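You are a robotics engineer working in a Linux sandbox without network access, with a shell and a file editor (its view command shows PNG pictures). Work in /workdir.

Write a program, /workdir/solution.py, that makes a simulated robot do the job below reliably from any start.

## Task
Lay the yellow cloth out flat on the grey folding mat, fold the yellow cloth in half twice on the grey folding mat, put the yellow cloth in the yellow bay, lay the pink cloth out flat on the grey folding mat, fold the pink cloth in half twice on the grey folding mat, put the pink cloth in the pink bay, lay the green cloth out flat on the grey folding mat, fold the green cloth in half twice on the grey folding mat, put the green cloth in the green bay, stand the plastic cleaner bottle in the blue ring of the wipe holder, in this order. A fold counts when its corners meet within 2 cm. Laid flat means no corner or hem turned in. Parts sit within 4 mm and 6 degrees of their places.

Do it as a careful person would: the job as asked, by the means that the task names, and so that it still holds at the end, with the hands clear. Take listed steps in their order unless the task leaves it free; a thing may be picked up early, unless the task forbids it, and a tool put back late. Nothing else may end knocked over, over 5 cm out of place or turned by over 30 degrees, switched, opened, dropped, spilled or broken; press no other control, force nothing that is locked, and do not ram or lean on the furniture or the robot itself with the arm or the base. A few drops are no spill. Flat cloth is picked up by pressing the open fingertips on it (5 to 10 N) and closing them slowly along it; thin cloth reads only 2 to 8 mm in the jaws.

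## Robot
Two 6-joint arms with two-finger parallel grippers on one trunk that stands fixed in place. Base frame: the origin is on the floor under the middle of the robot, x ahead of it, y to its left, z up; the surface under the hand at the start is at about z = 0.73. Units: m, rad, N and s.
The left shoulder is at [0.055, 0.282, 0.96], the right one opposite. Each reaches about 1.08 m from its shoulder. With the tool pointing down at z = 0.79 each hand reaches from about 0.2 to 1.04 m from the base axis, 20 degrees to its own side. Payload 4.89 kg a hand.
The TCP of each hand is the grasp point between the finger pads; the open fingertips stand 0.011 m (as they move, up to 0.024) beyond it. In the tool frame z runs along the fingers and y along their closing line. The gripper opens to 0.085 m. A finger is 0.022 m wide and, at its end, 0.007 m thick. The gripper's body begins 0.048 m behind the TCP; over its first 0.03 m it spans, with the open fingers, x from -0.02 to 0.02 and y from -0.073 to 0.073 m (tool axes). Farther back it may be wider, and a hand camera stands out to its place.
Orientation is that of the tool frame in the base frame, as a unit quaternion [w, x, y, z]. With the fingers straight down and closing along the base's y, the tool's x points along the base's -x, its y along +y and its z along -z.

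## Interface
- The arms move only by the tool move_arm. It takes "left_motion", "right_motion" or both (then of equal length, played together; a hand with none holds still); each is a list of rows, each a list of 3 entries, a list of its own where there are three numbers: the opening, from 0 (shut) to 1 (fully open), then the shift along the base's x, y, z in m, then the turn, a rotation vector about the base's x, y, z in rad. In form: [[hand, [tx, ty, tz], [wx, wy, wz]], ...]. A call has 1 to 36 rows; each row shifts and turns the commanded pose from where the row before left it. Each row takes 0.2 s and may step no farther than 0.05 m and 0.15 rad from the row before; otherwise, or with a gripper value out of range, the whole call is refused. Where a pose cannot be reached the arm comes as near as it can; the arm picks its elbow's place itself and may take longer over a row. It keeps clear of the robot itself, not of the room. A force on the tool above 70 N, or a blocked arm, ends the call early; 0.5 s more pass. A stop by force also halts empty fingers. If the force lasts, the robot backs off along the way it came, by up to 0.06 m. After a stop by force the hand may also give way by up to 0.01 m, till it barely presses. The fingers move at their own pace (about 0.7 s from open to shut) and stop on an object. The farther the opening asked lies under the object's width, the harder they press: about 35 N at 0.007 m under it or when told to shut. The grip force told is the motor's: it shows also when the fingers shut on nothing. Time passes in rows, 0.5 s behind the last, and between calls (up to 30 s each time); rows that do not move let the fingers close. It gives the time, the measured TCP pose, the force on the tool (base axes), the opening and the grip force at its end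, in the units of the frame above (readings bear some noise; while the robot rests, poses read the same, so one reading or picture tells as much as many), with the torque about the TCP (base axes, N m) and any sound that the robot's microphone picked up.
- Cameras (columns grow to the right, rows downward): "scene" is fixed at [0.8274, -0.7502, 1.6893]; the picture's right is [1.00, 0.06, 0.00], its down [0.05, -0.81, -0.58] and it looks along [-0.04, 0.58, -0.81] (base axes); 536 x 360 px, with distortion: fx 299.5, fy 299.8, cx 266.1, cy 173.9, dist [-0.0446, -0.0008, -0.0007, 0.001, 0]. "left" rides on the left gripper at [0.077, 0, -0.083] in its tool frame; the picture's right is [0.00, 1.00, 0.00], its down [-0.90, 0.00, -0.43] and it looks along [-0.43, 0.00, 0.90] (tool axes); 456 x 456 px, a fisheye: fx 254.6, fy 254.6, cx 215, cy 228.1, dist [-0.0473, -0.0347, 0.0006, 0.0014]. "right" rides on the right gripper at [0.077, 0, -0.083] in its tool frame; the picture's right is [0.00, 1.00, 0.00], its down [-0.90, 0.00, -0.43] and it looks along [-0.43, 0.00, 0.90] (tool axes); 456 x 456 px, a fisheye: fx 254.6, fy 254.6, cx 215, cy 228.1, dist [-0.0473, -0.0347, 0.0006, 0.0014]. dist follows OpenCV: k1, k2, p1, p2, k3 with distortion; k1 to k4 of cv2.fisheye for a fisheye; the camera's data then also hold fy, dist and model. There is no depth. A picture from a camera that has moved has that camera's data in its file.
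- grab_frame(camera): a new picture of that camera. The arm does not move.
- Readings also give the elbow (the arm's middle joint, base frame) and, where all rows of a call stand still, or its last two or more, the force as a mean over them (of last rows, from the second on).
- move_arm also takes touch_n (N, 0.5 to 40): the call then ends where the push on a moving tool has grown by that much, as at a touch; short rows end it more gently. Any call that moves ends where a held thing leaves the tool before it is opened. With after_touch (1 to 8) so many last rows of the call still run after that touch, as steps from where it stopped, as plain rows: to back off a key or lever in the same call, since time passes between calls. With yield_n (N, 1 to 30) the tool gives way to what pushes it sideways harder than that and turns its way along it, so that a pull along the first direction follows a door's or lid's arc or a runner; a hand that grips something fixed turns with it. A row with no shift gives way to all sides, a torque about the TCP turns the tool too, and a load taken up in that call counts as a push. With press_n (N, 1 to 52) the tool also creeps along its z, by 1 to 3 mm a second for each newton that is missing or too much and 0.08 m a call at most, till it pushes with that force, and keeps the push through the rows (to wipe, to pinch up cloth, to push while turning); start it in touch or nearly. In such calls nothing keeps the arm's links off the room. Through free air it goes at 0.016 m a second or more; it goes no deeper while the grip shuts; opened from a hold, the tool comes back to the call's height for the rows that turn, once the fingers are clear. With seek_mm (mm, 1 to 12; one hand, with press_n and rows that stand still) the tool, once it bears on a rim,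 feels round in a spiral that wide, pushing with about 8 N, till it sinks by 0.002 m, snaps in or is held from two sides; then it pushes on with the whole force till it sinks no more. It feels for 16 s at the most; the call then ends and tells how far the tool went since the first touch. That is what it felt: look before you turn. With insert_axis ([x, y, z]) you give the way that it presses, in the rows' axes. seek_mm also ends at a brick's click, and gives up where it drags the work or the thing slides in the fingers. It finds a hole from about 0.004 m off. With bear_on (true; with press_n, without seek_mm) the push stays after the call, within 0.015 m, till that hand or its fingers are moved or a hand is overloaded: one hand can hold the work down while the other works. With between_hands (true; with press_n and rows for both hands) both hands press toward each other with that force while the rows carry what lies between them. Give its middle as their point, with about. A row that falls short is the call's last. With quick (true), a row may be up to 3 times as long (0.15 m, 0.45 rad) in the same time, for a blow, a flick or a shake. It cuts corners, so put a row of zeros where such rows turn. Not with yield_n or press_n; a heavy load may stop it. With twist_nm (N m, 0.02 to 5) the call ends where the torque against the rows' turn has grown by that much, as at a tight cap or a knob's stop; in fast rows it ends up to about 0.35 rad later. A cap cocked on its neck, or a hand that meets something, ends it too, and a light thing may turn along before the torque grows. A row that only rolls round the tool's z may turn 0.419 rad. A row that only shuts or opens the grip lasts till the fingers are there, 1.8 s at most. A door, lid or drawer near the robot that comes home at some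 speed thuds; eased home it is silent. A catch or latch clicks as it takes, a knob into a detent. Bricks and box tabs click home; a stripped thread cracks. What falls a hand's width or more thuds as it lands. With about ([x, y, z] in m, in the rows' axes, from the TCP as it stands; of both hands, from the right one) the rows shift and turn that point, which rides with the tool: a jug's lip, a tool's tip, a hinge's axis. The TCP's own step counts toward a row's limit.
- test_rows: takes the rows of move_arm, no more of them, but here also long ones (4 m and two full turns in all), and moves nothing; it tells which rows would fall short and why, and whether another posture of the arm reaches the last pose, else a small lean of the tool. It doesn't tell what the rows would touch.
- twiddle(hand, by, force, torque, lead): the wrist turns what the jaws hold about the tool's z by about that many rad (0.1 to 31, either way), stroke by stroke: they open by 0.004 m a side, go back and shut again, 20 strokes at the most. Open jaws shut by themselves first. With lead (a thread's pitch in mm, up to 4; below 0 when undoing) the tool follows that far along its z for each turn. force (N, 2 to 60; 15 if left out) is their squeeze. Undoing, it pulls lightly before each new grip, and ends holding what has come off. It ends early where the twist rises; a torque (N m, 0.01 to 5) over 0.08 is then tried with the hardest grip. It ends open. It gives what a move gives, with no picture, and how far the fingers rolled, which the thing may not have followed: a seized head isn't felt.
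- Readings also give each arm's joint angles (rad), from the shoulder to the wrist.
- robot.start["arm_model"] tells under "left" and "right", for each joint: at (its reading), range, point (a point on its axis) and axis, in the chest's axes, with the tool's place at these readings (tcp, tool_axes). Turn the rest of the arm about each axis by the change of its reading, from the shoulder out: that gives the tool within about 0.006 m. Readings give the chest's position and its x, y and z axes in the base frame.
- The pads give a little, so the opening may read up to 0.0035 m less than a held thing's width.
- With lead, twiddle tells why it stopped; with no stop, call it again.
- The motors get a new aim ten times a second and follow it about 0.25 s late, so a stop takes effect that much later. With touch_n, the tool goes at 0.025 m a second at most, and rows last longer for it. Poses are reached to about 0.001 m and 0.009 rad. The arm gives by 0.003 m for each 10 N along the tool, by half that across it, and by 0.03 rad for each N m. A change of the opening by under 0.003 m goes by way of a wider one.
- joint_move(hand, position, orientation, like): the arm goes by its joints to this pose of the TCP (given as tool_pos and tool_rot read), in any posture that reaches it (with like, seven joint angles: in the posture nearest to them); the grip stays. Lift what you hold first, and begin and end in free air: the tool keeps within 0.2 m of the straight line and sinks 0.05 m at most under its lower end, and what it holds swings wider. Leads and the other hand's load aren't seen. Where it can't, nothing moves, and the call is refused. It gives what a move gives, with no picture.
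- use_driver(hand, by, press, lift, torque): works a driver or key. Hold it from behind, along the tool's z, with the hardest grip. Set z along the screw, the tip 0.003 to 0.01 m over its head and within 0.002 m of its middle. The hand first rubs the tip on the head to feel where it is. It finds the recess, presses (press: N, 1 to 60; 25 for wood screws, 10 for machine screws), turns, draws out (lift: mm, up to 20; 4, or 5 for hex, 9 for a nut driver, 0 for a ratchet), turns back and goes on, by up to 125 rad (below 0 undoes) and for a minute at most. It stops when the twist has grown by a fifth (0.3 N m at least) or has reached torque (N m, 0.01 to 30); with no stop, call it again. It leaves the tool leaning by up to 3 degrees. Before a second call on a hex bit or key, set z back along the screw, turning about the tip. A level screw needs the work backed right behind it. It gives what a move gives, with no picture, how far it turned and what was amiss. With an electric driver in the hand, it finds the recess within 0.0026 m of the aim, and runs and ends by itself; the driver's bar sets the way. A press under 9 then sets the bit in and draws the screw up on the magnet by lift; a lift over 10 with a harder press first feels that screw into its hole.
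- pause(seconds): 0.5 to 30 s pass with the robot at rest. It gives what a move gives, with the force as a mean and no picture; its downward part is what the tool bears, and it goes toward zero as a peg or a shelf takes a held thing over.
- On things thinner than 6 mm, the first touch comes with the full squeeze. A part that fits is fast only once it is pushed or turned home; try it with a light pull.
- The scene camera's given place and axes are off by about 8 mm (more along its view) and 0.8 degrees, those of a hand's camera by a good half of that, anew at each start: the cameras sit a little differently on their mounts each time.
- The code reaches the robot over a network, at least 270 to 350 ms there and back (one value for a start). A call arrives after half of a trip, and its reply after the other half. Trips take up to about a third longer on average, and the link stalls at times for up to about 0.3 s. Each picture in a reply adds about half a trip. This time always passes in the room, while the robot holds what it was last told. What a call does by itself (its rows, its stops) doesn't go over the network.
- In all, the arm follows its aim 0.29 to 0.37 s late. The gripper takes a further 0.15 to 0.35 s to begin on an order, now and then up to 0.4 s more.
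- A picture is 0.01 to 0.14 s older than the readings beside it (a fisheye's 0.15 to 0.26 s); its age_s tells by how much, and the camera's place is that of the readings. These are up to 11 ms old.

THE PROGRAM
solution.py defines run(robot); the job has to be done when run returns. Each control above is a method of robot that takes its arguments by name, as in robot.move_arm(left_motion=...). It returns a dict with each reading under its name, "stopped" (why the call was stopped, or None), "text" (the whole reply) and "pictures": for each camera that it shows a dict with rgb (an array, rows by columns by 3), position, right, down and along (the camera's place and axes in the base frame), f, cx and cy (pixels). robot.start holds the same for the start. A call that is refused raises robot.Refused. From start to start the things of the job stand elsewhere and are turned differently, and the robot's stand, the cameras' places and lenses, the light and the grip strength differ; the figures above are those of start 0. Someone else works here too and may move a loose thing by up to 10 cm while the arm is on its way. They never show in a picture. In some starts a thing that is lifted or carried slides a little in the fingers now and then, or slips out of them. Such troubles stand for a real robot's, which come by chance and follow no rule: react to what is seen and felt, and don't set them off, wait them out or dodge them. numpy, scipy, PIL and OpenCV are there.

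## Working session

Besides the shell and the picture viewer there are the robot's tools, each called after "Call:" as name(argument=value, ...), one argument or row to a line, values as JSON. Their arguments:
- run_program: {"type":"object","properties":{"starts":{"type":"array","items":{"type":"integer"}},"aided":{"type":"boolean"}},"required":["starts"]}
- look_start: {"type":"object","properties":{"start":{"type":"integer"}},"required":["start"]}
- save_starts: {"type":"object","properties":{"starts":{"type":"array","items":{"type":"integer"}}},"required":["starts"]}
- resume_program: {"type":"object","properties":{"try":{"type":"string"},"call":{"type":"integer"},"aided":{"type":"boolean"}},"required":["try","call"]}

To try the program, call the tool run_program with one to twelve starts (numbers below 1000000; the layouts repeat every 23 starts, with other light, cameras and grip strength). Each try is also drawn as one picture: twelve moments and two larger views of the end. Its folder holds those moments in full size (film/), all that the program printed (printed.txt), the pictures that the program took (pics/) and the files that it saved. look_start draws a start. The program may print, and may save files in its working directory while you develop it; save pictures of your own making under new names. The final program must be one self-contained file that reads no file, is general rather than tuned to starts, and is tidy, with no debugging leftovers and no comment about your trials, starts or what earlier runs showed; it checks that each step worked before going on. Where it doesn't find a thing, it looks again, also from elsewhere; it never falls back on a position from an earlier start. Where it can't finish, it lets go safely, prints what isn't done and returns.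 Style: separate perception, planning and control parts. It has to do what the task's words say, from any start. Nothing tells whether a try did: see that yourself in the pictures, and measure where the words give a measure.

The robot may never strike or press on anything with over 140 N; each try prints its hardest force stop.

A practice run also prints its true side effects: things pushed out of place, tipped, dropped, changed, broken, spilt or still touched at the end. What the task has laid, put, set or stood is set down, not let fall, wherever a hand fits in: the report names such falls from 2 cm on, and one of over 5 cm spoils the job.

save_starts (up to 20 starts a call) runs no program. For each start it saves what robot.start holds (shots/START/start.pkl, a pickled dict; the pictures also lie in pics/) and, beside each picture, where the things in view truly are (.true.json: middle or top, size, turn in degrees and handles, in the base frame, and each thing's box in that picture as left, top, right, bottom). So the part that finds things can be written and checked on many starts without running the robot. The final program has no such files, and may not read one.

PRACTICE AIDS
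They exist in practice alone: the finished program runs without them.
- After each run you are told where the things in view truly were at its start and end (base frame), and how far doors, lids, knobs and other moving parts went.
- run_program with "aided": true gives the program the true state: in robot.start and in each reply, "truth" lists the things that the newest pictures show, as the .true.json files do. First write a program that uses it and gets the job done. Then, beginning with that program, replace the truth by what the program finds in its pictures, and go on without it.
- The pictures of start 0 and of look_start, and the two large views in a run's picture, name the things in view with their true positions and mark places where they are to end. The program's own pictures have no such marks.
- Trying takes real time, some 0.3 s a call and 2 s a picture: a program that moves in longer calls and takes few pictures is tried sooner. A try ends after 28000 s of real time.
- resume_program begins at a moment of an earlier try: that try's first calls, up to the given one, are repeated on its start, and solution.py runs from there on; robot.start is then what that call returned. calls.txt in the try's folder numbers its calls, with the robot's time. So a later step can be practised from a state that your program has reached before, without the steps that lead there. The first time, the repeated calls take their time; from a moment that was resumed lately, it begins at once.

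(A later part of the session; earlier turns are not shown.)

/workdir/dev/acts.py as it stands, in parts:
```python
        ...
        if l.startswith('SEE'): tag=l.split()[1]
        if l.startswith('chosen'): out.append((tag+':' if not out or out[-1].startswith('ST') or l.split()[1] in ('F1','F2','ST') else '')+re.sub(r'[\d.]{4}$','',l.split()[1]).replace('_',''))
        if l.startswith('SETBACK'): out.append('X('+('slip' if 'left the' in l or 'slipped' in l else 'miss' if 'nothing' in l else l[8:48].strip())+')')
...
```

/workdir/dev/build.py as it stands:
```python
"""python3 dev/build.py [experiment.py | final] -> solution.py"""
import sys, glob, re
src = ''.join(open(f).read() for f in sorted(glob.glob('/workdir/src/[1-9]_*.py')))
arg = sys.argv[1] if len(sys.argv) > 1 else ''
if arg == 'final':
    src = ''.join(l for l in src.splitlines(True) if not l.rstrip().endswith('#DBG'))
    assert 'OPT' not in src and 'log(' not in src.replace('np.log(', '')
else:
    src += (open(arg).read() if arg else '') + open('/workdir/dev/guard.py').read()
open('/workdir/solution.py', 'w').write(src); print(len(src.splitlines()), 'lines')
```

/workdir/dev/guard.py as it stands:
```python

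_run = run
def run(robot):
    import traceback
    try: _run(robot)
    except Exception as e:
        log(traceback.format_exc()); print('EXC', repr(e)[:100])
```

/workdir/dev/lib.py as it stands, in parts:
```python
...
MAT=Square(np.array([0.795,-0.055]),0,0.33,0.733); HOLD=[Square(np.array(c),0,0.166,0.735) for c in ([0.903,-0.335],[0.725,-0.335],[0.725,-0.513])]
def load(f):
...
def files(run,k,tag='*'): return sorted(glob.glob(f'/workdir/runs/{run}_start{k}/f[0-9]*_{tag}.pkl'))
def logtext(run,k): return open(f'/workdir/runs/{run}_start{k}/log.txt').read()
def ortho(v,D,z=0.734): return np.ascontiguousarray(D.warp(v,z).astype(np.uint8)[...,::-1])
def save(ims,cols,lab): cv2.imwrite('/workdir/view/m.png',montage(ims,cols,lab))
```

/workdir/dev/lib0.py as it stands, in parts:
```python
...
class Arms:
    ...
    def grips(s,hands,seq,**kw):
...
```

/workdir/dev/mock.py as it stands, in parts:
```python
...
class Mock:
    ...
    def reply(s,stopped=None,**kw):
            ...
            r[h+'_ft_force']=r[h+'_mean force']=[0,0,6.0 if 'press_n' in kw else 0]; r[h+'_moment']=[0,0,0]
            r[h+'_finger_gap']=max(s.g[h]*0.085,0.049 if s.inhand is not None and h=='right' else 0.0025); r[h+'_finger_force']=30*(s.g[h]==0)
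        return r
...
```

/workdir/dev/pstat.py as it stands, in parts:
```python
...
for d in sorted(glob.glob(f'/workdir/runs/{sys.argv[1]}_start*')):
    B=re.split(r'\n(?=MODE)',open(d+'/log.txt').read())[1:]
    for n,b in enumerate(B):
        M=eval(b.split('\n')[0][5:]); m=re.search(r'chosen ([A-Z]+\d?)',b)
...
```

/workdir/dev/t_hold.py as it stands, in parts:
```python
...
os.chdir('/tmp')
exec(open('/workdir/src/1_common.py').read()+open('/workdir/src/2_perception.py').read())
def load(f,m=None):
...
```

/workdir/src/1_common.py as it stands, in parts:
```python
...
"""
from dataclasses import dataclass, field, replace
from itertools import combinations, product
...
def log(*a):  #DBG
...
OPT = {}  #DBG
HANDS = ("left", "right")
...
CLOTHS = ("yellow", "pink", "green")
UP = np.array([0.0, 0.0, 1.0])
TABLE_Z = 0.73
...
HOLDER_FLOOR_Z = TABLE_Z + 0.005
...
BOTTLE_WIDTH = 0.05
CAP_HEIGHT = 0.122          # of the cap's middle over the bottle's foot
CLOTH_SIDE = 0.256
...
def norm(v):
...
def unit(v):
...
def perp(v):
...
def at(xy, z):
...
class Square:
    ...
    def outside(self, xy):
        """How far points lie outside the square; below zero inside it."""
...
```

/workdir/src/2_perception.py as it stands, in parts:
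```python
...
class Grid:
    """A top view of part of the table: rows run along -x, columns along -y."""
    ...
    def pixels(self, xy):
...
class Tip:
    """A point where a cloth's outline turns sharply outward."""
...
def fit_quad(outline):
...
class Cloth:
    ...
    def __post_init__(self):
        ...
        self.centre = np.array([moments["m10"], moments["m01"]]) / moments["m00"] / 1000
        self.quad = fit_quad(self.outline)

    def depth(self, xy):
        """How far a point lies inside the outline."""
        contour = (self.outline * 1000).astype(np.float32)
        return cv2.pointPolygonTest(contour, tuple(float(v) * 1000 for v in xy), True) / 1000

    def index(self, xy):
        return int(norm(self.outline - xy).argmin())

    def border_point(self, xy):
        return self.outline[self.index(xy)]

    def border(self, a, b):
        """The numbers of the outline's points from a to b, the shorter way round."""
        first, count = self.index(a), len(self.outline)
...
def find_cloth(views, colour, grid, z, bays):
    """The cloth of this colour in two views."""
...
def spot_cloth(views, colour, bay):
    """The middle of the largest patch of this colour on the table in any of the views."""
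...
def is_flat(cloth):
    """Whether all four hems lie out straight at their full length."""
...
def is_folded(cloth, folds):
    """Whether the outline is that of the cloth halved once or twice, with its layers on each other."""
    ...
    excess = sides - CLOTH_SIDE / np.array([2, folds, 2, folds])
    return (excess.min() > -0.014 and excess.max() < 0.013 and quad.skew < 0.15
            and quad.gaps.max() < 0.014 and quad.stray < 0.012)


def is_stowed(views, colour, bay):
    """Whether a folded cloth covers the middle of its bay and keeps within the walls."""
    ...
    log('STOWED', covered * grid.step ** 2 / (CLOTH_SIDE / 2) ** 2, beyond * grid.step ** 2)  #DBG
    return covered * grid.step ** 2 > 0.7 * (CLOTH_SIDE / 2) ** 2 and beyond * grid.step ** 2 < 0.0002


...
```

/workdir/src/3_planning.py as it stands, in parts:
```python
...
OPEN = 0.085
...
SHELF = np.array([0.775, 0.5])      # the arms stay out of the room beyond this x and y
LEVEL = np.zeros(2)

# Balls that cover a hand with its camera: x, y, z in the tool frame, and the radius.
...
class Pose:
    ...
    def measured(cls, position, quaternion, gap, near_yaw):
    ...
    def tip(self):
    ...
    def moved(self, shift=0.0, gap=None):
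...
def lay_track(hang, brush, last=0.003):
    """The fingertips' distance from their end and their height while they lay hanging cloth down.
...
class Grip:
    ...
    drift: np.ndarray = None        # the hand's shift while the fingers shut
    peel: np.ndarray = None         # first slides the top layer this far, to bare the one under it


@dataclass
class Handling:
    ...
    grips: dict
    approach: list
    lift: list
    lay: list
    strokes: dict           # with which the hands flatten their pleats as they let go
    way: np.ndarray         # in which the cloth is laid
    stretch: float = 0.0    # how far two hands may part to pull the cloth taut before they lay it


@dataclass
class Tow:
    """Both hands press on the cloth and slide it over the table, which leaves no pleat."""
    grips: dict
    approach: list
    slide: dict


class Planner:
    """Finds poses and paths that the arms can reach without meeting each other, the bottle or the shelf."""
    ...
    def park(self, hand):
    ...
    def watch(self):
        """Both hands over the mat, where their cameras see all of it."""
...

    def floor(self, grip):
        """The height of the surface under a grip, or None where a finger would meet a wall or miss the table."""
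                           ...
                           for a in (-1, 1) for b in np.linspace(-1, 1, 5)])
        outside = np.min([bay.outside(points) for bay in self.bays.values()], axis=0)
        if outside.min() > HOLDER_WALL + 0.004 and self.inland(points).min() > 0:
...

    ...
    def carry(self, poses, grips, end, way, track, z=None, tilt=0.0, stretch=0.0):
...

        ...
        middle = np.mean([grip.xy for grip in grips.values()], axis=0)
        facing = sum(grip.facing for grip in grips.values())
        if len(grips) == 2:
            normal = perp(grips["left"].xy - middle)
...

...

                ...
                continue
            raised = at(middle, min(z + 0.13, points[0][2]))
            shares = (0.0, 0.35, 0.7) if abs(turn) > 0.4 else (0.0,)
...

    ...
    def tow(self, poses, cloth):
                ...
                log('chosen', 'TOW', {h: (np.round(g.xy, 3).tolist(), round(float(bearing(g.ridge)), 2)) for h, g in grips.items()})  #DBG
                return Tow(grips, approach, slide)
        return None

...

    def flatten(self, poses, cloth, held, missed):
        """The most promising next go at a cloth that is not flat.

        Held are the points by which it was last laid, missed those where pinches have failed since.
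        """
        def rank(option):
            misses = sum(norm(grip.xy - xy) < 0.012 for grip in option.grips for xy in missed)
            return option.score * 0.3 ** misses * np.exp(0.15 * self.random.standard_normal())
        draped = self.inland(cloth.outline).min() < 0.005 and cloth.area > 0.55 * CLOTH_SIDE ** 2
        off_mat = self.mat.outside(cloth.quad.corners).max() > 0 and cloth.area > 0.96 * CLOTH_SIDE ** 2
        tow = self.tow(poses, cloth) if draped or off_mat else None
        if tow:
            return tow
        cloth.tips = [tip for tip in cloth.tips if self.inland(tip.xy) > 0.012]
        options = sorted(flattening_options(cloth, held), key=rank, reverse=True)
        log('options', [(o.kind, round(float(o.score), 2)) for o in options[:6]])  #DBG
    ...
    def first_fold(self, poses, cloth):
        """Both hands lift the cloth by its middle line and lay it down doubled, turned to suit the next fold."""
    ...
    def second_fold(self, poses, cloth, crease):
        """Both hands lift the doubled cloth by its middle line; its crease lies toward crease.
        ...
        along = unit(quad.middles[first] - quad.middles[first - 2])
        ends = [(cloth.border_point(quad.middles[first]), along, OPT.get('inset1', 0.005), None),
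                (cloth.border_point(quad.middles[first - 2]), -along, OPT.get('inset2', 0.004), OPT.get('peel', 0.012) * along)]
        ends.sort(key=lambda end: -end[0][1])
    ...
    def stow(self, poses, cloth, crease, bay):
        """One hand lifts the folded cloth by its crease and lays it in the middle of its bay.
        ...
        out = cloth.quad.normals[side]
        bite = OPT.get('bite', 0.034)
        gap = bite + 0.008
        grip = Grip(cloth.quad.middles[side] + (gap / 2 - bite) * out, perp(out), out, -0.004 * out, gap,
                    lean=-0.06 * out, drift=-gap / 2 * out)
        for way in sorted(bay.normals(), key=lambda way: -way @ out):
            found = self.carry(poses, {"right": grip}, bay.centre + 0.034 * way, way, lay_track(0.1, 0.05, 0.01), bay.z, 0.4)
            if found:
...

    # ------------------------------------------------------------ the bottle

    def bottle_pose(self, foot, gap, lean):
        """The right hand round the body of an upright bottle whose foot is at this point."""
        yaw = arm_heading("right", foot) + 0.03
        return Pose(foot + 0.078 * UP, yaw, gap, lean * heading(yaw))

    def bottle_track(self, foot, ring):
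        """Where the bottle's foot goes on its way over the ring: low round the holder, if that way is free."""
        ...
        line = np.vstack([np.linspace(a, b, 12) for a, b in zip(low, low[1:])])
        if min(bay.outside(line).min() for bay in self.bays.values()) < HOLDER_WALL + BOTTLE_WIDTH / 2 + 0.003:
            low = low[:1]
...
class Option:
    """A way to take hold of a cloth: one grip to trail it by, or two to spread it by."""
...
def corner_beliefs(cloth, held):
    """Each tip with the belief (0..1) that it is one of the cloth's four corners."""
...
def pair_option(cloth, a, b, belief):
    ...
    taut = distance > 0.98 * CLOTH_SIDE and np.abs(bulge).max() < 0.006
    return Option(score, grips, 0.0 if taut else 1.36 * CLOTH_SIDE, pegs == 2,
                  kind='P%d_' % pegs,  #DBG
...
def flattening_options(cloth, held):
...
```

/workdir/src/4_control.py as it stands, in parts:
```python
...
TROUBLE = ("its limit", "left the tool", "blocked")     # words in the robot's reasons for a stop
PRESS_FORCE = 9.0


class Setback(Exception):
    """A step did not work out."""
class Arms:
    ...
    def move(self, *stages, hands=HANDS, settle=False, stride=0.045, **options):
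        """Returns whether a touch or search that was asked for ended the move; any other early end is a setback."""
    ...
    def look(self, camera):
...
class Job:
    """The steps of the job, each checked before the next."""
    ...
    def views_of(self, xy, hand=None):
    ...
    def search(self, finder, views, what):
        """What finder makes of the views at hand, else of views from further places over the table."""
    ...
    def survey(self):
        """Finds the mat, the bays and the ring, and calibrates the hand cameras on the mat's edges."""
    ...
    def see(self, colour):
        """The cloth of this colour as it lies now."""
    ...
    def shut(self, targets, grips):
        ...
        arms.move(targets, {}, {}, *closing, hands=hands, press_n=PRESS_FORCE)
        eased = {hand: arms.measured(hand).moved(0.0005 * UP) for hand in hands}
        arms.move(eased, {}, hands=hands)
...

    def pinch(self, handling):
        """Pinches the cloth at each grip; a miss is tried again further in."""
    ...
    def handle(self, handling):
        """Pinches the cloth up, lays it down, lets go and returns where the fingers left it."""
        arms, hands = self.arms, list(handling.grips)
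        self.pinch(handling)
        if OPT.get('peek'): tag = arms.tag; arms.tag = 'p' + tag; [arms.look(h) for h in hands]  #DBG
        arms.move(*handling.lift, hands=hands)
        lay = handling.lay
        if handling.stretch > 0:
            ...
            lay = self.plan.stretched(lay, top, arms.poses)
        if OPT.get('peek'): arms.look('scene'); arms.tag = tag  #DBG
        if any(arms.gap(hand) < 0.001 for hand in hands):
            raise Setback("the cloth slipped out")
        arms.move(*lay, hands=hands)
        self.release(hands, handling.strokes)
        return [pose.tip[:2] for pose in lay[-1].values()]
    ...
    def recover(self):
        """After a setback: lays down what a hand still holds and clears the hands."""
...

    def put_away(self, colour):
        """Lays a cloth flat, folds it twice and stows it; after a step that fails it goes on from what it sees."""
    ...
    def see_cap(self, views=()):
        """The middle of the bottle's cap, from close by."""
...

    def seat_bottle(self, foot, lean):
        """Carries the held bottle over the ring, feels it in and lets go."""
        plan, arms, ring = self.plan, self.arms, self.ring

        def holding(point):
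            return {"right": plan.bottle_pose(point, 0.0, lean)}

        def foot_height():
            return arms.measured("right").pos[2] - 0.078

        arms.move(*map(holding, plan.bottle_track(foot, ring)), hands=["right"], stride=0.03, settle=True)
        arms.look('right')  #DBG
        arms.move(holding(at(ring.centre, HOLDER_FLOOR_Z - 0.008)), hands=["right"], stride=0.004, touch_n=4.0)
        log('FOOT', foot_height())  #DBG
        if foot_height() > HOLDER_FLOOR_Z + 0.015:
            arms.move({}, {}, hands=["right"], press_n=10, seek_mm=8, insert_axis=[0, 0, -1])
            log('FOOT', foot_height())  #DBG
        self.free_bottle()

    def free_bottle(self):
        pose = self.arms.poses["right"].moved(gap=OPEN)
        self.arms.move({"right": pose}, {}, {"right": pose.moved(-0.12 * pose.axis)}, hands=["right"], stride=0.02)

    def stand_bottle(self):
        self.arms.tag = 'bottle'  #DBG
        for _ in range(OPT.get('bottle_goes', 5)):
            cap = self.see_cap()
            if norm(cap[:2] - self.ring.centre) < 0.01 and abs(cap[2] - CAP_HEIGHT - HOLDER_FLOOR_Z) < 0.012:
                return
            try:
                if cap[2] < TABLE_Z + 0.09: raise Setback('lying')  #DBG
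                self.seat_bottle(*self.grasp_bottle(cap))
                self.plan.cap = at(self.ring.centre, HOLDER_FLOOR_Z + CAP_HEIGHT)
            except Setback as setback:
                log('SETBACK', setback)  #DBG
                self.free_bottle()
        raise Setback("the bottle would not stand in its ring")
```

View /workdir/view/m.png

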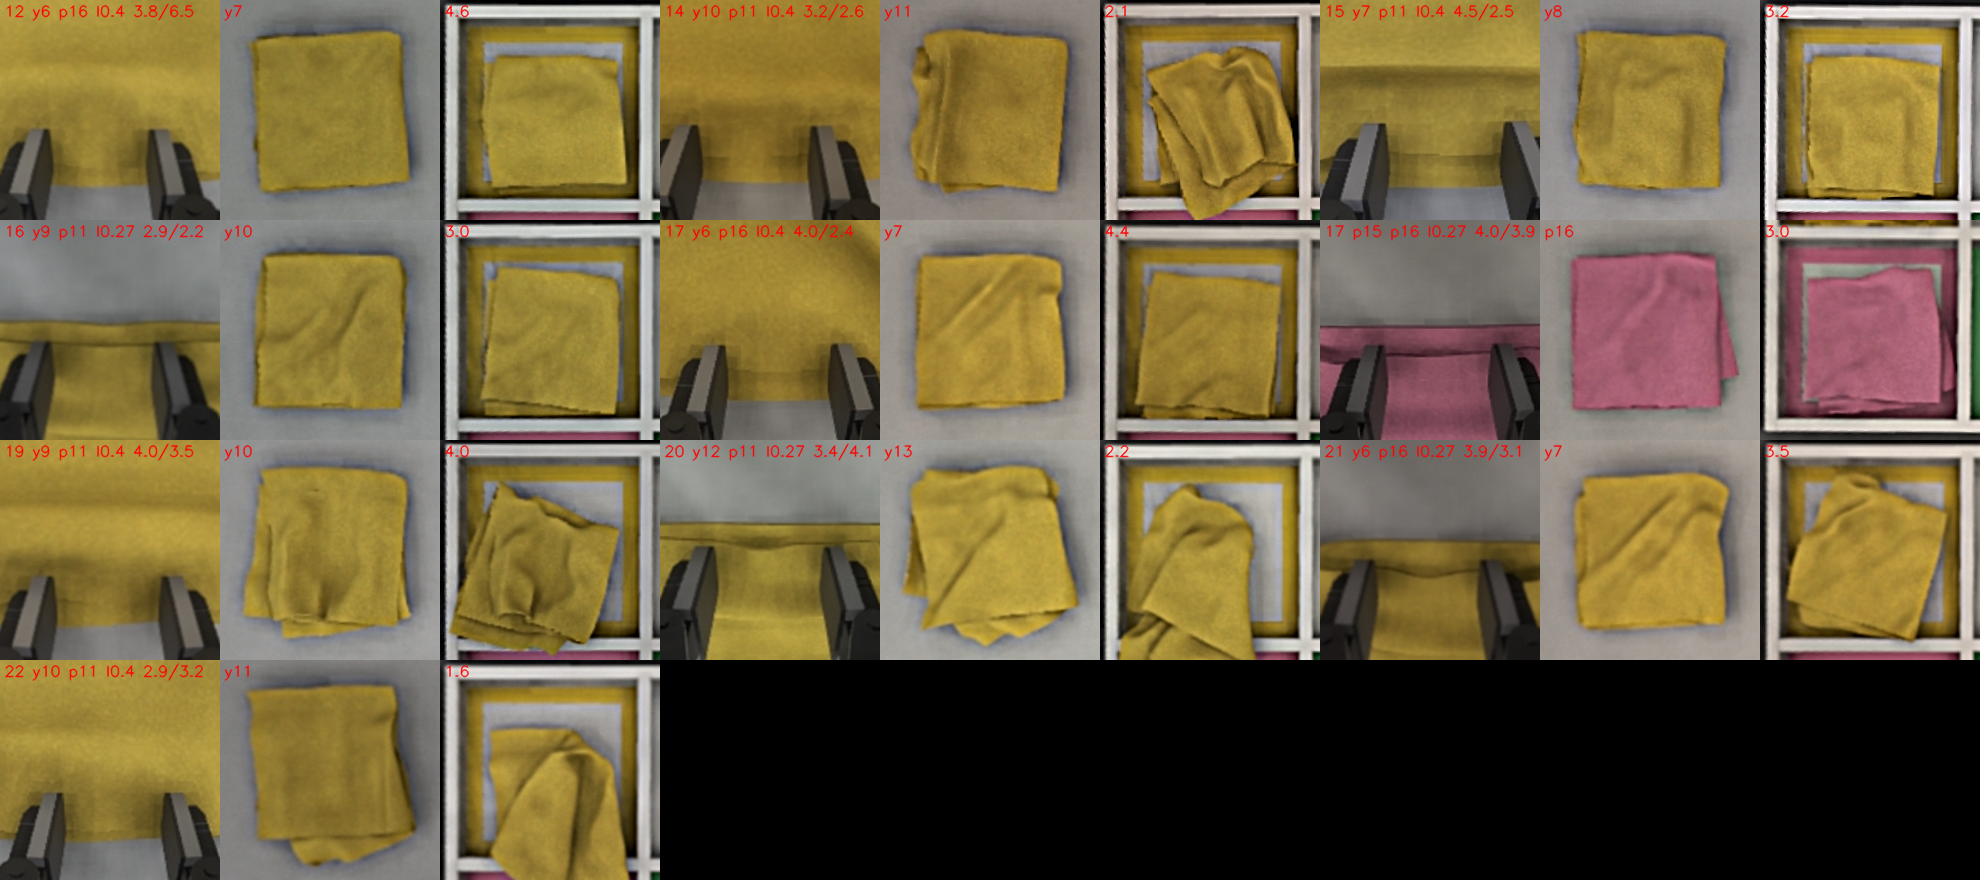

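```bash
cd /workdir; python3 dev/seq.py 012 0.0018 9 '11:y([5-9]|1[0-3])$' '13:y([6-9]|1[0-4])$' '18:y([4-9]|1[0-6])$' '15:p1[2-6]' '12:p1[1-6]' '20:y([7-9]|1[01])$' '22:y[5-9]$'
```

```text
(no output)
```

View /workdir/view/m.png

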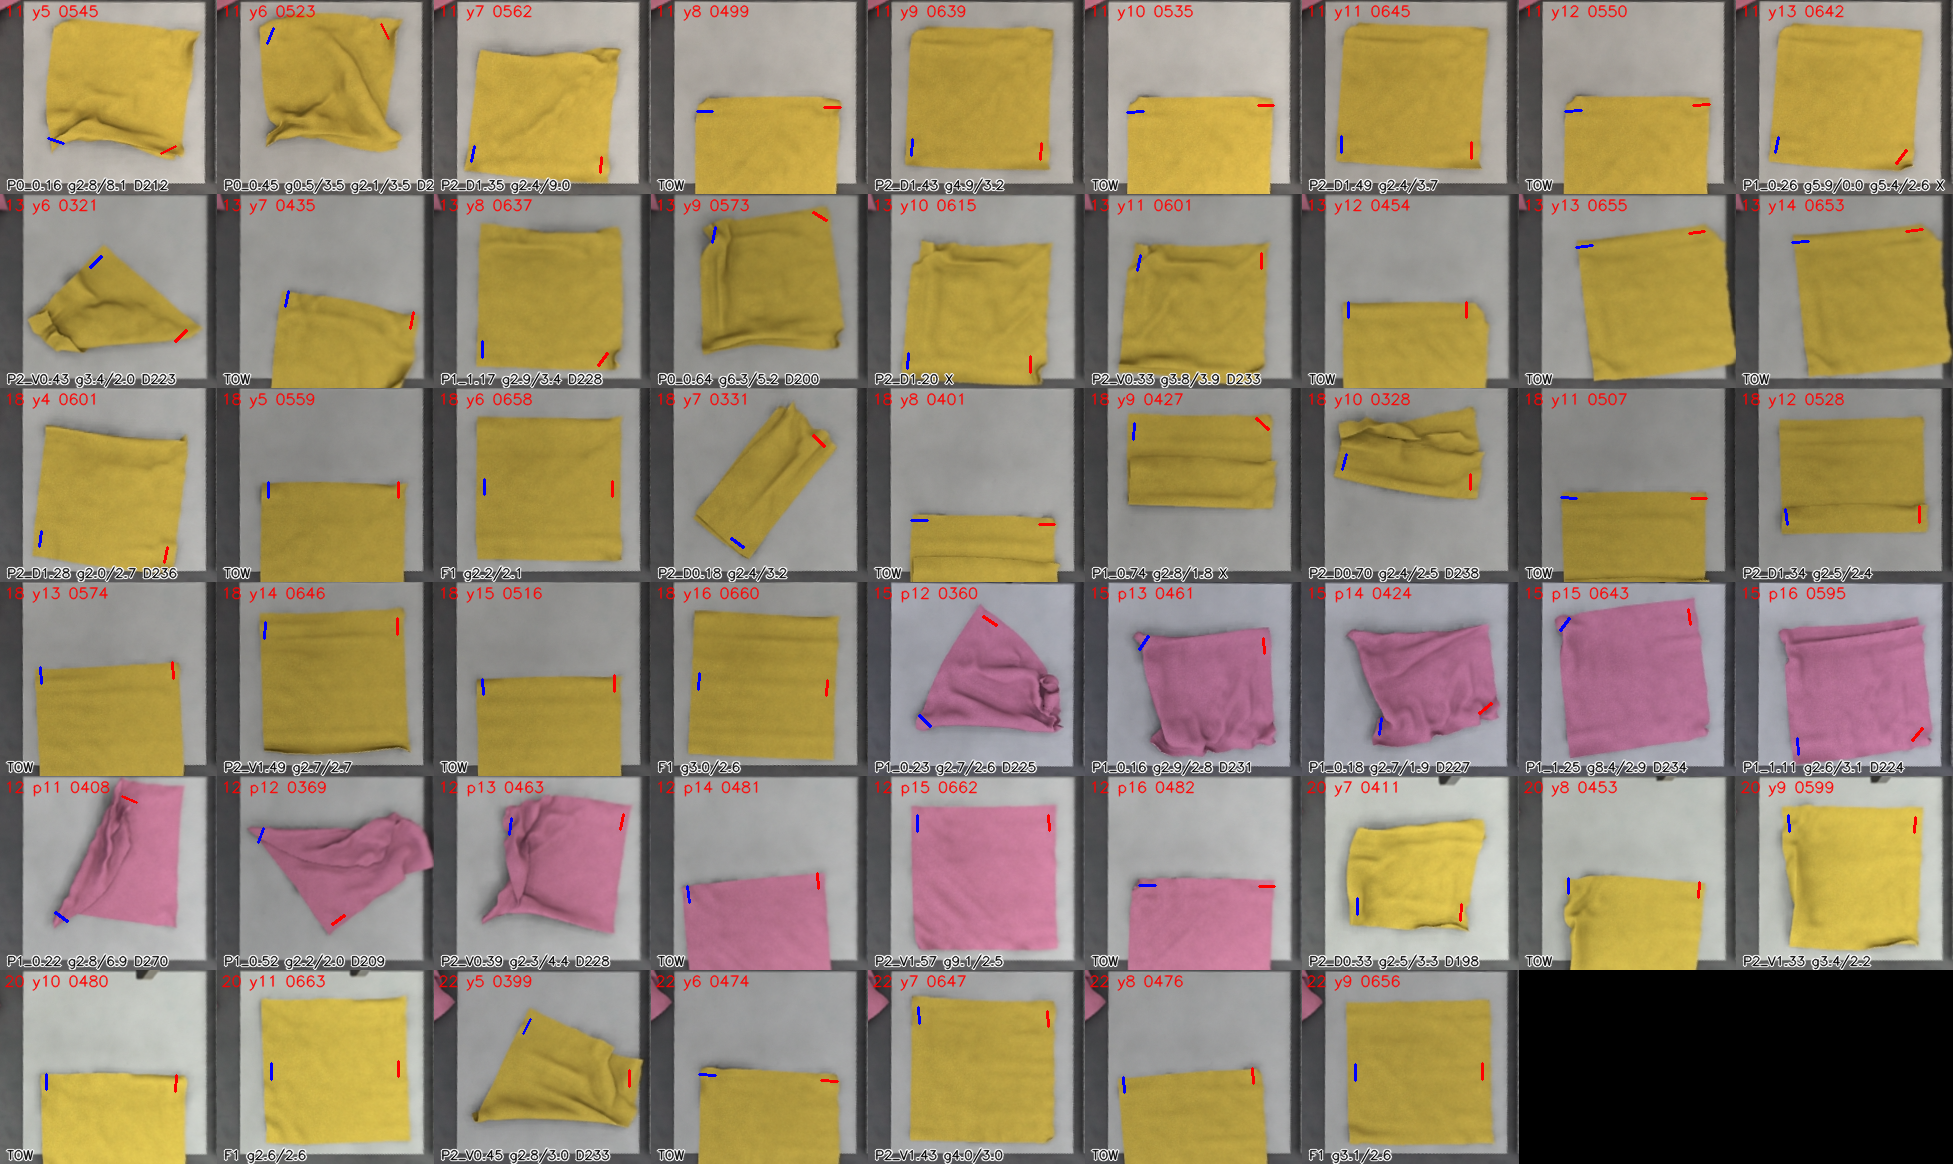

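```bash
cd /workdir; cat > dev/fm.py <<'E'
"""python3 dev/fm.py RUN.. : measures after each fold"""
import sys,glob,re
import numpy as np
for kind in ('F1','F2'):
  for run in sys.argv[1:]:
    for d in sorted(glob.glob(f'/workdir/runs/{run}_start*'),key=lambda d:int(d.split('start')[-1])):
        L=open(d+'/log.txt',errors='ignore').read().splitlines()
        for i,l in enumerate(L):
            if l.startswith('chosen '+kind):
                j=next((j for j in range(i,len(L)) if L[j].startswith('SEE')),None)
                if j is None: continue
                m=re.search(r'SEE (\w+) area (\S+) centre (\[.*?\]) sides (\[.*?\]) gaps (\[.*?\]) stray (\S+) skew (\S+) yaw (\S+)',L[j])
                f=lambda s:(np.array(eval(s))*1000).round().astype(int).tolist()
                print(kind,run,d.split('start')[-1],m.group(1),m.group(2),f(m.group(4)),f(m.group(5)),f(m.group(6)),m.group(7)[:4],L[j+1][:12],'X'*any('SETBACK' in x for x in L[i:j]))
E
python3 dev/fm.py 012
```

```text
F1 012 12 y6 0.0325 [255, 127, 262, 125] [1, 1, 6, 4] 5 0.04 FOLDS 1 
F1 012 14 y10 0.0323 [257, 123, 257, 129] [2, 1, 2, 4] 3 0.01 FOLDS 1 
F1 012 15 y7 0.0325 [260, 124, 258, 128] [3, 1, 2, 4] 3 0.02 FOLDS 1 
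F1 012 16 y9 0.0328 [261, 126, 260, 126] [0, 3, 3, 3] 3 0.01 FOLDS 1 
F1 012 17 y6 0.0322 [257, 125, 260, 124] [1, 2, 2, 2] 2 0.02 FOLDS 1 
F1 012 17 p15 0.0324 [257, 128, 258, 126] [1, 4, 3, 3] 4 0.01 FOLDS 1 
F1 012 18 y7 0.0331 [259, 129, 270, 124] [4, 3, 15, 6] 10 0.07 FOLDS None 
F1 012 19 y9 0.0325 [262, 125, 256, 127] [3, 2, 2, 4] 2 0.04 FOLDS 1 
F1 012 20 y12 0.0330 [260, 126, 259, 129] [2, 2, 2, 3] 2 0.01 FOLDS 1 
F1 012 21 y6 0.0332 [259, 128, 260, 128] [2, 2, 3, 2] 2 0.01 FOLDS 1 
F1 012 21 p16 0.0324 [256, 123, 258, 130] [2, 0, 3, 5] 5 0.02 FOLDS 1 
F1 012 22 y10 0.0323 [257, 127, 255, 126] [2, 2, 4, 4] 3 0.01 FOLDS 1 
F2 012 12 y7 0.0169 [128, 133, 126, 134] [4, 3, 4, 5] 4 0.01 FOLDS 2 
F2 012 14 y11 0.0166 [130, 125, 138, 125] [1, 5, 10, 8] 8 0.06 FOLDS 2 
F2 012 15 y8 0.0162 [132, 122, 133, 122] [2, 4, 4, 3] 3 0.01 FOLDS 2 
F2 012 16 y10 0.0166 [133, 128, 134, 125] [2, 8, 9, 3] 6 0.02 FOLDS 2 
F2 012 17 y7 0.0160 [126, 129, 121, 134] [5, 5, 6, 7] 5 0.03 FOLDS 2 
F2 012 17 p16 0.0173 [147, 138, 119, 132] [2, 21, 4, 5] 17 0.19 FOLDS 2 
F2 012 19 y10 0.0176 [133, 132, 125, 155] [24, 4, 6, 10] 19 0.18 FOLDS 2 
F2 012 20 y13 0.0173 [145, 154, 113, 130] [15, 29, 7, 8] 18 0.28 FOLDS 2 
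F2 012 21 y7 0.0162 [132, 121, 132, 129] [1, 8, 11, 8] 9 0.09 FOLDS 2 
F2 012 22 y11 0.0178 [133, 146, 118, 147] [17, 14, 2, 3] 17 0.12 FOLDS 2 
```

```bash
cd /workdir; cp -r src /tmp/src_012; python3 - <<'E'
import re
def sub(f,a,b,n=1):
    s=open(f).read(); assert s.count(a)==n,(f,a,s.count(a)); open(f,'w').write(s.replace(a,b))
P='src/2_perception.py'; L='src/3_planning.py'; C='src/4_control.py'
# ---- perception
sub(P,'''        self.quad = fit_quad(self.outline)

    def depth(self, xy):
        """How far a point lies inside the outline."""
        contour = (self.outline * 1000).astype(np.float32)
        return cv2.pointPolygonTest(contour, tuple(float(v) * 1000 for v in xy), True) / 1000
''','''        self.quad = fit_quad(self.outline)
        for corner in self.hem_crossings():
            if not any(tip.cornerness > 0.6 and norm(tip.xy - corner.xy) < 0.012 for tip in self.tips):
                self.tips = [tip for tip in self.tips if norm(tip.xy - corner.xy) > 0.035] + [corner]

    def hem_crossings(self):
        """The points where two long straight hems would meet squarely, though the corner itself may be ragged."""
        corners = self.quad.corners
        for k, corner in enumerate(corners):
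            legs = unit(corners[[k - 1, k - 3]] - corner)
            probes = corner + np.linspace(0.04, 0.13, 8)[:, None, None] * legs
            stray = norm(probes[..., None, :] - self.outline).min(-1).max()
            if self.quad.gaps[k] < 0.022 and stray < 0.006 and abs(legs[0] @ legs[1]) < 0.28:
                yield Tip(corner, legs, np.arccos(legs[0] @ legs[1]), 0.03)
''')
sub(P,'''    return (excess.min() > -0.014 and excess.max() < 0.013 and quad.skew < 0.15
            and quad.gaps.max() < 0.014 and quad.stray < 0.012)''','''    return (excess.min() > -0.014 and excess.max() < 0.0095 and quad.skew < 0.15
            and quad.gaps.max() < 0.013 and quad.stray < 0.011)''')
sub(P,"covered * grid.step ** 2 > 0.7 *","covered * grid.step ** 2 > 0.8 *")
# ---- planning
sub(L,'''    peel: np.ndarray = None         # first slides the top layer this far, to bare the one under it
''','''    peel: np.ndarray = None         # first slides the top layer this far, to bare the one under it
    least: float = 0.0              # the opening reads at least this much when all the layers are held
''')
sub(L,'''    approach: list
    slide: dict

''','''    approach: list
    slide: dict
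    trailing: list          # where the two other corners end up


@dataclass
class Progress:
    """What is known of a cloth beyond what the pictures show."""
    folds: int = None               # as last seen; None while it is neither flat nor neatly folded
    crease: np.ndarray = None       # the side on which the last fold has left its crease
    held: list = field(default_factory=list)        # the points by which it was last laid
    missed: list = field(default_factory=list)      # where pinches have failed since
    towed: bool = False

''')
sub(L,'''    def floor(self, grip):''','''    def off_holder(self, xy):
        """How far points lie outside the nearest bay; below zero in one."""
        return np.min([bay.outside(xy) for bay in self.bays.values()], axis=0)

    def floor(self, grip):''')
sub(L,"outside = np.min([bay.outside(points) for bay in self.bays.values()], axis=0)","outside = self.off_holder(points)")
sub(L,"if min(bay.outside(line).min() for bay in self.bays.values()) <","if self.off_holder(line).min() <")
sub(L,"raised = at(middle, min(z + 0.13, points[0][2]))","raised = at(middle, points[0][2] if over_holder else min(z + 0.13, points[0][2]))")
sub(L,'''        facing = sum(grip.facing for grip in grips.values())
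''','''        over_holder = self.off_holder([middle, end]).min() < 0
        facing = sum(grip.facing for grip in grips.values())
''')
sub(L,'''                return Tow(grips, approach, slide)''','''                return Tow(grips, approach, slide, [goal - CLOTH_SIDE * ahead for goal in goals.values()])''')
sub(L,'''    def flatten(self, poses, cloth, held, missed):
        """The most promising next go at a cloth that is not flat.

        Held are the points by which it was last laid, missed those where pinches have failed since.
        """
''','''    def flatten(self, poses, cloth, progress):
        """The most promising next go at a cloth that does not lie flat on the mat."""
''')
sub(L,"for xy in missed)","for xy in progress.missed)")
sub(L,'''        off_mat = self.mat.outside(cloth.quad.corners).max() > 0 and cloth.area > 0.96 * CLOTH_SIDE ** 2
        tow = self.tow(poses, cloth) if draped or off_mat else None
''','''        tow = self.tow(poses, cloth) if (draped or is_flat(cloth)) and not progress.towed else None
''')
sub(L,"flattening_options(cloth, held), key","flattening_options(cloth, progress.held), key")
sub(L,"    return Option(score, grips, 0.0 if taut else 1.36 * CLOTH_SIDE, pegs == 2,","    deep = ((a.xy - cloth.outline) @ front).max() > 0.62 * CLOTH_SIDE\n    return Option(score, grips, 0.0 if taut else 1.36 * CLOTH_SIDE, pegs == 2 and deep,")
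sub(L,'''        bite = OPT.get('bite', 0.034)
        gap = bite + 0.008
''','''        bite, gap = 0.034, 0.042
''')
sub(L,"lean=-0.06 * out, drift=-gap / 2 * out)","lean=-0.06 * out, drift=-gap / 2 * out, least=0.0026)\n        track = lay_track(0.1, 0.062, 0.01)")
sub(L,'''bay.centre + 0.034 * way, way, lay_track(0.1, 0.05, 0.01), bay.z, 0.4)''','''bay.centre + 0.046 * way, way,
                               [(track[0][0], 0.17), *track], bay.z, tilt=0.4)''')
sub(L,"OPT.get('inset1', 0.005)","0.005")
sub(L,"OPT.get('inset2', 0.004), OPT.get('peel', 0.012)","0.004, OPT.get('peel', 0.016)")
sub(L,'''    # ------------------------------------------------------------ the bottle
''','''    def next_go(self, poses, cloth, progress, bay):
        if progress.folds is None:
            return self.flatten(poses, cloth, progress)
        if progress.folds == 0:
            return self.first_fold(poses, cloth)
        if progress.folds == 1:
            return self.second_fold(poses, cloth, progress.crease)
        return self.stow(poses, cloth, progress.crease, bay)

    # ------------------------------------------------------------ the bottle
''')
# ---- control
s=open(C).read()
s=re.sub(r"        if OPT.get\('nowait'\).*\n","",s)
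a=s.index("        eased = {hand: arms.measured"); b=s.index("    def pinch(self")
s=s[:a]+"        arms.move({hand: arms.measured(hand).moved(0.0005 * UP) for hand in hands}, {}, hands=hands)\n\n"+s[b:]
s=s.replace('''        self.pinch(handling)
''','''        self.pinch(handling)
        if any(arms.gap(hand) < grip.least for hand, grip in handling.grips.items()):
            raise Setback("the fingers hold too few of the layers")
''')
a=s.index("    def put_away(self"); b=s.index("    # ------------------------------------------------------------ the bottle")
s=s[:a]+'''    def folds_of(self, cloth, before):
        """How often the cloth is neatly folded on the mat, given how it was before the last go; else None."""
        if self.plan.mat.outside(cloth.quad.corners).max() > 0.003:
            return None
        if is_flat(cloth):
            return 0
        return before + 1 if before in (0, 1) and is_folded(cloth, before + 1) else None

    def put_away(self, colour):
        """Lays a cloth flat, folds it twice and stows it; after a step that fails it lays it flat anew."""
        plan, arms, bay = self.plan, self.arms, self.plan.bays[colour]
        progress, upset = Progress(), False
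        for _ in range(GOES):
            self.count = getattr(self, 'count', -1) + 1; arms.tag = '%s%d' % (colour[0], self.count); OPT.get('vary', lambda: 0)()  #DBG
            go = None
            try:
                if upset:
                    self.recover()
                    upset = False
                cloth = self.see(colour)
                progress.folds = self.folds_of(cloth, progress.folds)
                log('FOLDS', progress.folds); OPT['peek'] = progress.folds in (1, )  #DBG
                go = plan.next_go(arms.poses, cloth, progress, bay)
                if go is None:
                    raise Setback("no grip on the cloth can be reached")
                if isinstance(go, Tow):
                    self.tow(go)
                    progress = Progress(held=go.trailing, towed=True)
                else:
                    progress = Progress(progress.folds, go.way, held=self.handle(go))
                if progress.folds == 2: arms.tag = 'bay' + arms.tag  #DBG
                if progress.folds == 2 and is_stowed(self.views_of(bay.centre), colour, bay):
                    return
            except Setback as setback:  #DBG
                log('SETBACK', setback)  #DBG
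#FINAL            except Setback:
                tried = [grip.xy for grip in go.grips.values()] if go else []
                progress, upset = Progress(held=progress.held, missed=progress.missed + tried), True
        raise Setback(f"the {colour} cloth would not lie as it should")

'''+s[b:]
a=s.index("    def seat_bottle(self")
s=s[:a]+'''    def seat_bottle(self, foot, lean):
        """Carries the held bottle over the ring and feels it in; if it won't go in, back to where it stood."""
        plan, arms = self.plan, self.arms

        def foot_height():
            return arms.measured("right").pos[2] - BOTTLE_GRIP - HOLDER_FLOOR_Z

        track = [{"right": plan.bottle_pose(point, 0.0, lean)} for point in plan.bottle_track(foot, self.ring)]
        arms.move(*track, hands=["right"], stride=0.03, settle=True)
        arms.look('right')  #DBG
        self.lower_bottle()
        log('FOOT', foot_height())  #DBG
        if foot_height() > 0.015:
            arms.move({}, {}, hands=["right"], press_n=10, seek_mm=8, insert_axis=[0, 0, -1])
            log('FOOT', foot_height())  #DBG
        if foot_height() > 0.022:
            arms.move(*track[::-1], hands=["right"], stride=0.03, settle=True)
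            raise Setback("the bottle does not go into the ring")
        self.free_bottle()
        plan.cap = at(self.ring.centre, HOLDER_FLOOR_Z + CAP_HEIGHT)

    def lower_bottle(self):
        """Lowers the held bottle until it stands on something."""
        pose = self.arms.poses["right"]
        self.arms.move({"right": replace(pose, pos=at(pose.pos, TABLE_Z + BOTTLE_GRIP - 0.005))},
                       hands=["right"], stride=0.004, touch_n=4.0)

    def free_bottle(self):
        pose = self.arms.poses["right"].moved(gap=OPEN)
        self.arms.move({"right": pose}, {}, {"right": pose.moved(-0.12 * pose.axis)}, hands=["right"], stride=0.02)

    def stand_bottle(self):
        """Stands the bottle in its ring and looks whether it is there."""
        arms = self.arms
        arms.tag = 'bottle'  #DBG
        for _ in range(BOTTLE_GOES):
            try:
                cap = self.see_cap()
                if norm(cap[:2] - self.ring.centre) < 0.01 and abs(cap[2] - CAP_HEIGHT - HOLDER_FLOOR_Z) < 0.012:
                    return
                if cap[2] < TABLE_Z + 0.09: raise Setback('lying')  #DBG
                self.seat_bottle(*self.grasp_bottle(cap))
            except Setback as setback:  #DBG
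                log('SETBACK', setback)  #DBG
#FINAL            except Setback:
                if arms.poses["right"].gap == 0 and arms.gap("right") > BOTTLE_WIDTH / 2:
                    self.lower_bottle()
                self.free_bottle()
        raise Setback("the bottle would not stand in its ring")

    def let_go(self):
        """Leaves the hands empty and away from the work, as far as the robot still can."""
        with suppress(Setback):
            self.recover()
        with suppress(Setback):
            self.go({hand: self.plan.park(hand) for hand in HANDS})


def run(robot):
    job = Job(robot)
    todo = [f"the {colour} cloth is not folded and in its bay" for colour in CLOTHS] + ["the bottle is not in its ring"]
    try:
        job.survey()
        for colour in CLOTHS:
            job.put_away(colour)
            todo.pop(0)
        job.stand_bottle()
        print("All three cloths lie folded in their bays, and the bottle stands in its ring.")
    except Setback as setback:
        job.let_go()
        print(f"Stopped, as {setback}. Not done: {'; '.join(todo)}.")
'''
s=s.replace("PRESS_FORCE = 9.0\n","PRESS_FORCE = 9.0\nGOES, BOTTLE_GOES = 45, 6       # at each cloth and at the bottle, before giving up\n")
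open(C,'w').write(s)
sub(L,"foot + 0.078 * UP","foot + BOTTLE_GRIP * UP")
sub(L,"LEVEL = np.zeros(2)\n","BOTTLE_GRIP = 0.078         # how far over its foot the bottle is held\nLEVEL = np.zeros(2)\n")
sub('src/1_common.py',"from dataclasses import","from contextlib import suppress\nfrom dataclasses import")
sub('dev/build.py',"    assert 'OPT'","    src = src.replace('#FINAL', '')\n    assert 'OPT'")
E
grep -n "depth(" src/*; grep -n "OPT" src/* | grep -v "#DBG"
```

```text
src/3_planning.py:383:        back, inset, ridge = (0.011, 0.012, perp(along)) if OPT.get('lengthwise') else (0.012, 0.01, along)
src/3_planning.py:453:                (cloth.border_point(quad.middles[first - 2]), -along, 0.004, OPT.get('peel', 0.016) * along)]
src/3_planning.py:455:        for lean, side, slant in product((OPT.get('lean2', 0.3), 0.45), (1, -1), (0.0, 0.4, -0.4)):
```

```bash
cd /workdir; python3 - <<'E'
def sub(f,a,b,n=1):
    s=open(f).read(); assert s.count(a)==n,(f,a,s.count(a)); open(f,'w').write(s.replace(a,b))
C='src/4_control.py'
sub(C,"        if OPT.get('peek'): tag = arms.tag; arms.tag = 'p' + tag; [arms.look(h) for h in hands]  #DBG\n        arms.move(*handling.lift, hands=hands)\n",
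"        stride = OPT.get('slow', 0.045) if OPT.get('peek') else 0.045  #DBG\n        arms.move(*handling.lift, hands=hands, stride=stride)  #DBG\n#FINAL        arms.move(*handling.lift, hands=hands)\n")
sub(C,"        if OPT.get('peek'): arms.look('scene'); arms.tag = tag  #DBG\n","        if OPT.get('peek'): tag = arms.tag; arms.tag = 'p' + tag; [arms.look(h) for h in hands]; arms.tag = tag  #DBG\n")
sub(C,"        arms.move(*lay, hands=hands)\n","        arms.move(*lay, hands=hands, stride=stride)  #DBG\n#FINAL        arms.move(*lay, hands=hands)\n")
E
cat > dev/x13.py <<'E'

_job = run
def run(robot):
    k = int(round(robot.start['pictures']['scene']['f'] * 100))
    rng = np.random.default_rng(k + 3); t0 = time.time()
    def vary():
        OPT.update(lengthwise=int(rng.choice([0, 1])), slow=float(rng.choice([0.045, 0.024])), peel=float(rng.choice([0.015, 0.02])), lean2=float(rng.choice([0.27, 0.4])))
        if time.time() - t0 > 7800: raise KeyboardInterrupt
        log('MODE', {k: v for k, v in OPT.items() if k != 'vary'})
    OPT.update(vary=vary)
    try: _job(robot)
    except KeyboardInterrupt: print('time cap')
E
python3 dev/build.py dev/x13.py; for k in 0 7; do (time python3 dev/mock.py $k | grep -v NEAR | tail -12) 2>&1 | head -16; grep -c . /tmp/mock/log.txt; grep -E "^chosen|STOWED" /tmp/mock/log.txt | awk '{printf "%s ", $2}'; echo; done
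```

```text
1724 lines
Stopped, as the yellow cloth would not lie as it should. Not done: the yellow cloth is not folded and in its bay; the pink cloth is not folded and in its bay; the green cloth is not folded and in its bay; the bottle is not in its ring.
t 1381 {'pink': 0, 'green': 0, 'yellow': 45} [ 1.09 -0.19  0.73]
SETBACK the fingers hold too few of the layers

real	0m39.415s
user	0m44.506s
sys	0m17.023s
1436
T0.15 K0.44 P2_D1.13 TOW F1 F2 ST T0.15 T0.15 T0.15 T0.15 T0.15 T0.15 T0.15 T0.15 T0.15 T0.15 T0.15 T0.15 T0.15 T0.15 T0.15 T0.15 T0.15 T0.15 T0.15 T0.15 T0.15 T0.15 T0.15 T0.15 T0.15 T0.15 T0.15 T0.15 T0.15 T0.15 T0.15 T0.15 T0.15 T0.15 T0.15 T0.15 T0.15 T0.15 
Stopped, as the yellow cloth would not lie as it should. Not done: the yellow cloth is not folded and in its bay; the pink cloth is not folded and in its bay; the green cloth is not folded and in its bay; the bottle is not in its ring.
t 1376 {'pink': 0, 'green': 0, 'yellow': 45} [ 1.047 -0.223  0.73 ]
SETBACK the fingers hold too few of the layers

real	0m28.166s
user	0m39.443s
sys	0m6.671s
1436
T0.15 K0.44 P2_D1.12 TOW F1 F2 ST T0.15 T0.15 T0.15 T0.15 T0.15 T0.15 T0.15 T0.15 T0.15 T0.15 T0.15 T0.15 T0.15 T0.15 T0.15 T0.15 T0.15 T0.15 T0.15 T0.15 T0.15 T0.15 T0.15 T0.15 T0.15 T0.15 T0.15 T0.15 T0.15 T0.15 T0.15 T0.15 T0.15 T0.15 T0.15 T0.15 T0.15 T0.15 
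```

```bash
cd /workdir; cat dev/replan.py
```

```text
"""python3 dev/replan.py RUN STEP COLS k:tag ... : what the present policy would do with logged states"""
exec(open('/workdir/dev/lib.py').read())
run,step,cols=sys.argv[1],float(sys.argv[2]),int(sys.argv[3]); ims=[];lab=[]
for a in sys.argv[4:]:
    k,tag=a.split(':')[:2]; col=a.split(':')[2] if a.count(':')>1 else logtext(run,k).split()[0]
    V=[load(f) for f in files(run,k,tag) if 'scene' not in f][-2:]
    c=find_cloth(V,col,Grid(spot_cloth(V,col,HOLD),0.25,0.001),0.733,HOLD)
    P=Planner(); P.mat=MAT; P.cap=np.array([1.04,-0.08,0.852]); got=[]
    def log(*x): got.append(x)
    t=time.time(); h=P.flatten(P.watch(),c,0); t=time.time()-t
    D=Grid(c.centre,[0.16,0.18],step); im=ortho(V[0],D); q=lambda u:tuple(np.round(D.pixels(u)).astype(int).tolist())
    for b,tp in corner_beliefs(c):
        if b>0.12: cv2.circle(im,q(tp.xy),2,(0,0,0),-1); cv2.putText(im,'%d'%(100*b),q(tp.xy+0.012*tp.outward),0,0.4,(0,0,0),1,cv2.LINE_AA)
    for hand,g in (h.grips.items() if h else []):
        for s in (1,-1):
            m=g.xy+s*(g.gap/2+0.003)*perp(g.ridge); cv2.line(im,q(m-0.011*g.ridge),q(m+0.011*g.ridge),(255,0,0) if hand=='left' else (0,0,255),2)
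        cv2.line(im,q(g.xy),q(g.xy+0.03*g.facing),(255,255,255),1)
    cv2.putText(im,' '.join('%s%d'%(n,100*s) for n,s in got[0][1][:5]),(0,im.shape[0]-5),0,0.42,(0,0,0),1,cv2.LINE_AA)
    ims.append(im); lab.append('%s %s %.1fs'%(a,got[-1][1] if h else None,t))
save(ims,cols,lab)
```

```bash
cd /workdir; sed -i "s/else 0.0025)/else 0.003)/" dev/mock.py; for k in 0; do python3 dev/mock.py $k | grep -v NEAR | tail -5;  grep -E "^chosen|STOWED" /tmp/mock/log.txt | awk '{printf "%s ", $2}' | cut -c1-400; echo; done
cat > dev/replan.py <<'E'
"""python3 dev/replan.py RUN STEP COLS [k:tagregex ...] : logged states where the present policy would choose another kind"""
exec(open('/workdir/dev/lib.py').read())
run,step,cols=sys.argv[1],float(sys.argv[2]),int(sys.argv[3]); ims=[];lab=[]
BAYS=dict(zip(CLOTHS,HOLD))
for a in sys.argv[4:]:
    k,_,pat=a.partition(':'); held=[]
    for b in re.split(r'\n(?=MODE)',logtext(run,k)):
        m=re.search(r'SEE (\w+)',b); ch=re.search(r'chosen (\S+)',b)
        if not m or not ch: continue
        tag=m.group(1); was=re.sub(r'[\d.]{4}$','',ch.group(1)); col={c[0]:c for c in CLOTHS}[tag[0]]
        h0=held
        tp=re.findall(r'\n +(left|right) (\[.*?\]) err .* gap (\S+)',b[:b.index("'press_n': 4")] if "'press_n': 4" in b else '')
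        held=[np.array(eval(x[1]))[:2] for x in tp[-len(eval(re.search(r'chosen \S+ (.*)',b).group(1))):]] if tp else [np.array([0.645,0.065]),np.array([0.645,-0.175])] if was=='TOW' else []
        if 'FOLDS None' not in b or not re.search(pat,tag): continue
        V=[load(f) for f in files(run,k,tag) if 'scene' not in f][-2:]
        spot=spot_cloth(V,col,BAYS[col])
        if spot is None: continue
        c=find_cloth(V,col,Grid(spot,0.25,0.001),0.733,BAYS)
        P=Planner(); P.mat=MAT; P.brink=0.204; P.bays=BAYS; P.cap=np.array([1.06,-0.08,0.852]); got=[]
        class R0:
            def standard_normal(s): return 0.0
        P.random=R0()
        def log(*x): got.append(x)
        h=P.flatten(P.watch(),c,Progress(held=h0))
        now=re.sub(r'[\d.]{4}$','',got[-1][1]) if h else 'None'
        if not pat and (now==was or 'P2' not in now+was and 'TOW' not in now+was): continue
        D=Grid(c.centre,[0.16,0.18],step); im=ortho(V[0],D); q=lambda u:tuple(np.round(D.pixels(u)).astype(int).tolist())
        for bl,t in corner_beliefs(c,h0):
            if bl>0.12: cv2.circle(im,q(t.xy),2,(255,255,255) if t.straight==0.03 else (0,0,0),-1); cv2.putText(im,'%d'%(100*bl),q(t.xy+0.012*t.outward),0,0.4,(0,0,0),1,cv2.LINE_AA)
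        for hand,g in (h.grips.items() if h else []):
            for s in (1,-1):
                m=g.xy+s*(g.gap/2+0.003)*perp(g.ridge); cv2.line(im,q(m-0.011*g.ridge),q(m+0.011*g.ridge),(255,0,0) if hand=='left' else (0,0,255),2)
        ims.append(im); lab.append(f'{k} {tag} {was}>{now}')
print(len(ims)); save(ims,cols,lab)
E
time python3 dev/replan.py 012 0.0018 9 11 12 13 14 15 16 17 18 19 20 21 22
```

```text
Stopped, as the green cloth would not lie as it should. Not done: the green cloth is not folded and in its bay; the bottle is not in its ring.
t 1437 {'pink': 51, 'green': 1, 'yellow': 7} [ 1.09 -0.19  0.73]
T0.15 K0.44 P2_D1.13 TOW F1 F2 ST 0.8952 T0.14 K0.44 P2_D1.13 TOW F1 F2 ST 0.8936 T0.15 K0.44 K0.45 K0.42 K0.45 K0.45 K0.42 K0.42 K0.45 K0.42 K0.45 K0.45 K0.42 K0.45 K0.42 K0.42 K0.42 K0.45 K0.42 K0.42 K0.42 K0.42 K0.45 K0.42 K0.45 K0.45 K0.45 K0.42 K0.42 K0.45 K0.45 K0.45 K0.45 K0.45 K0.45 K0.45 K0.42 K0.42 K0.45 K0.45 K0.45 K0.45 K0.42 K0.45 K0.45 

27
real	0m44.516s
user	0m25.818s
sys	0m16.539s
```

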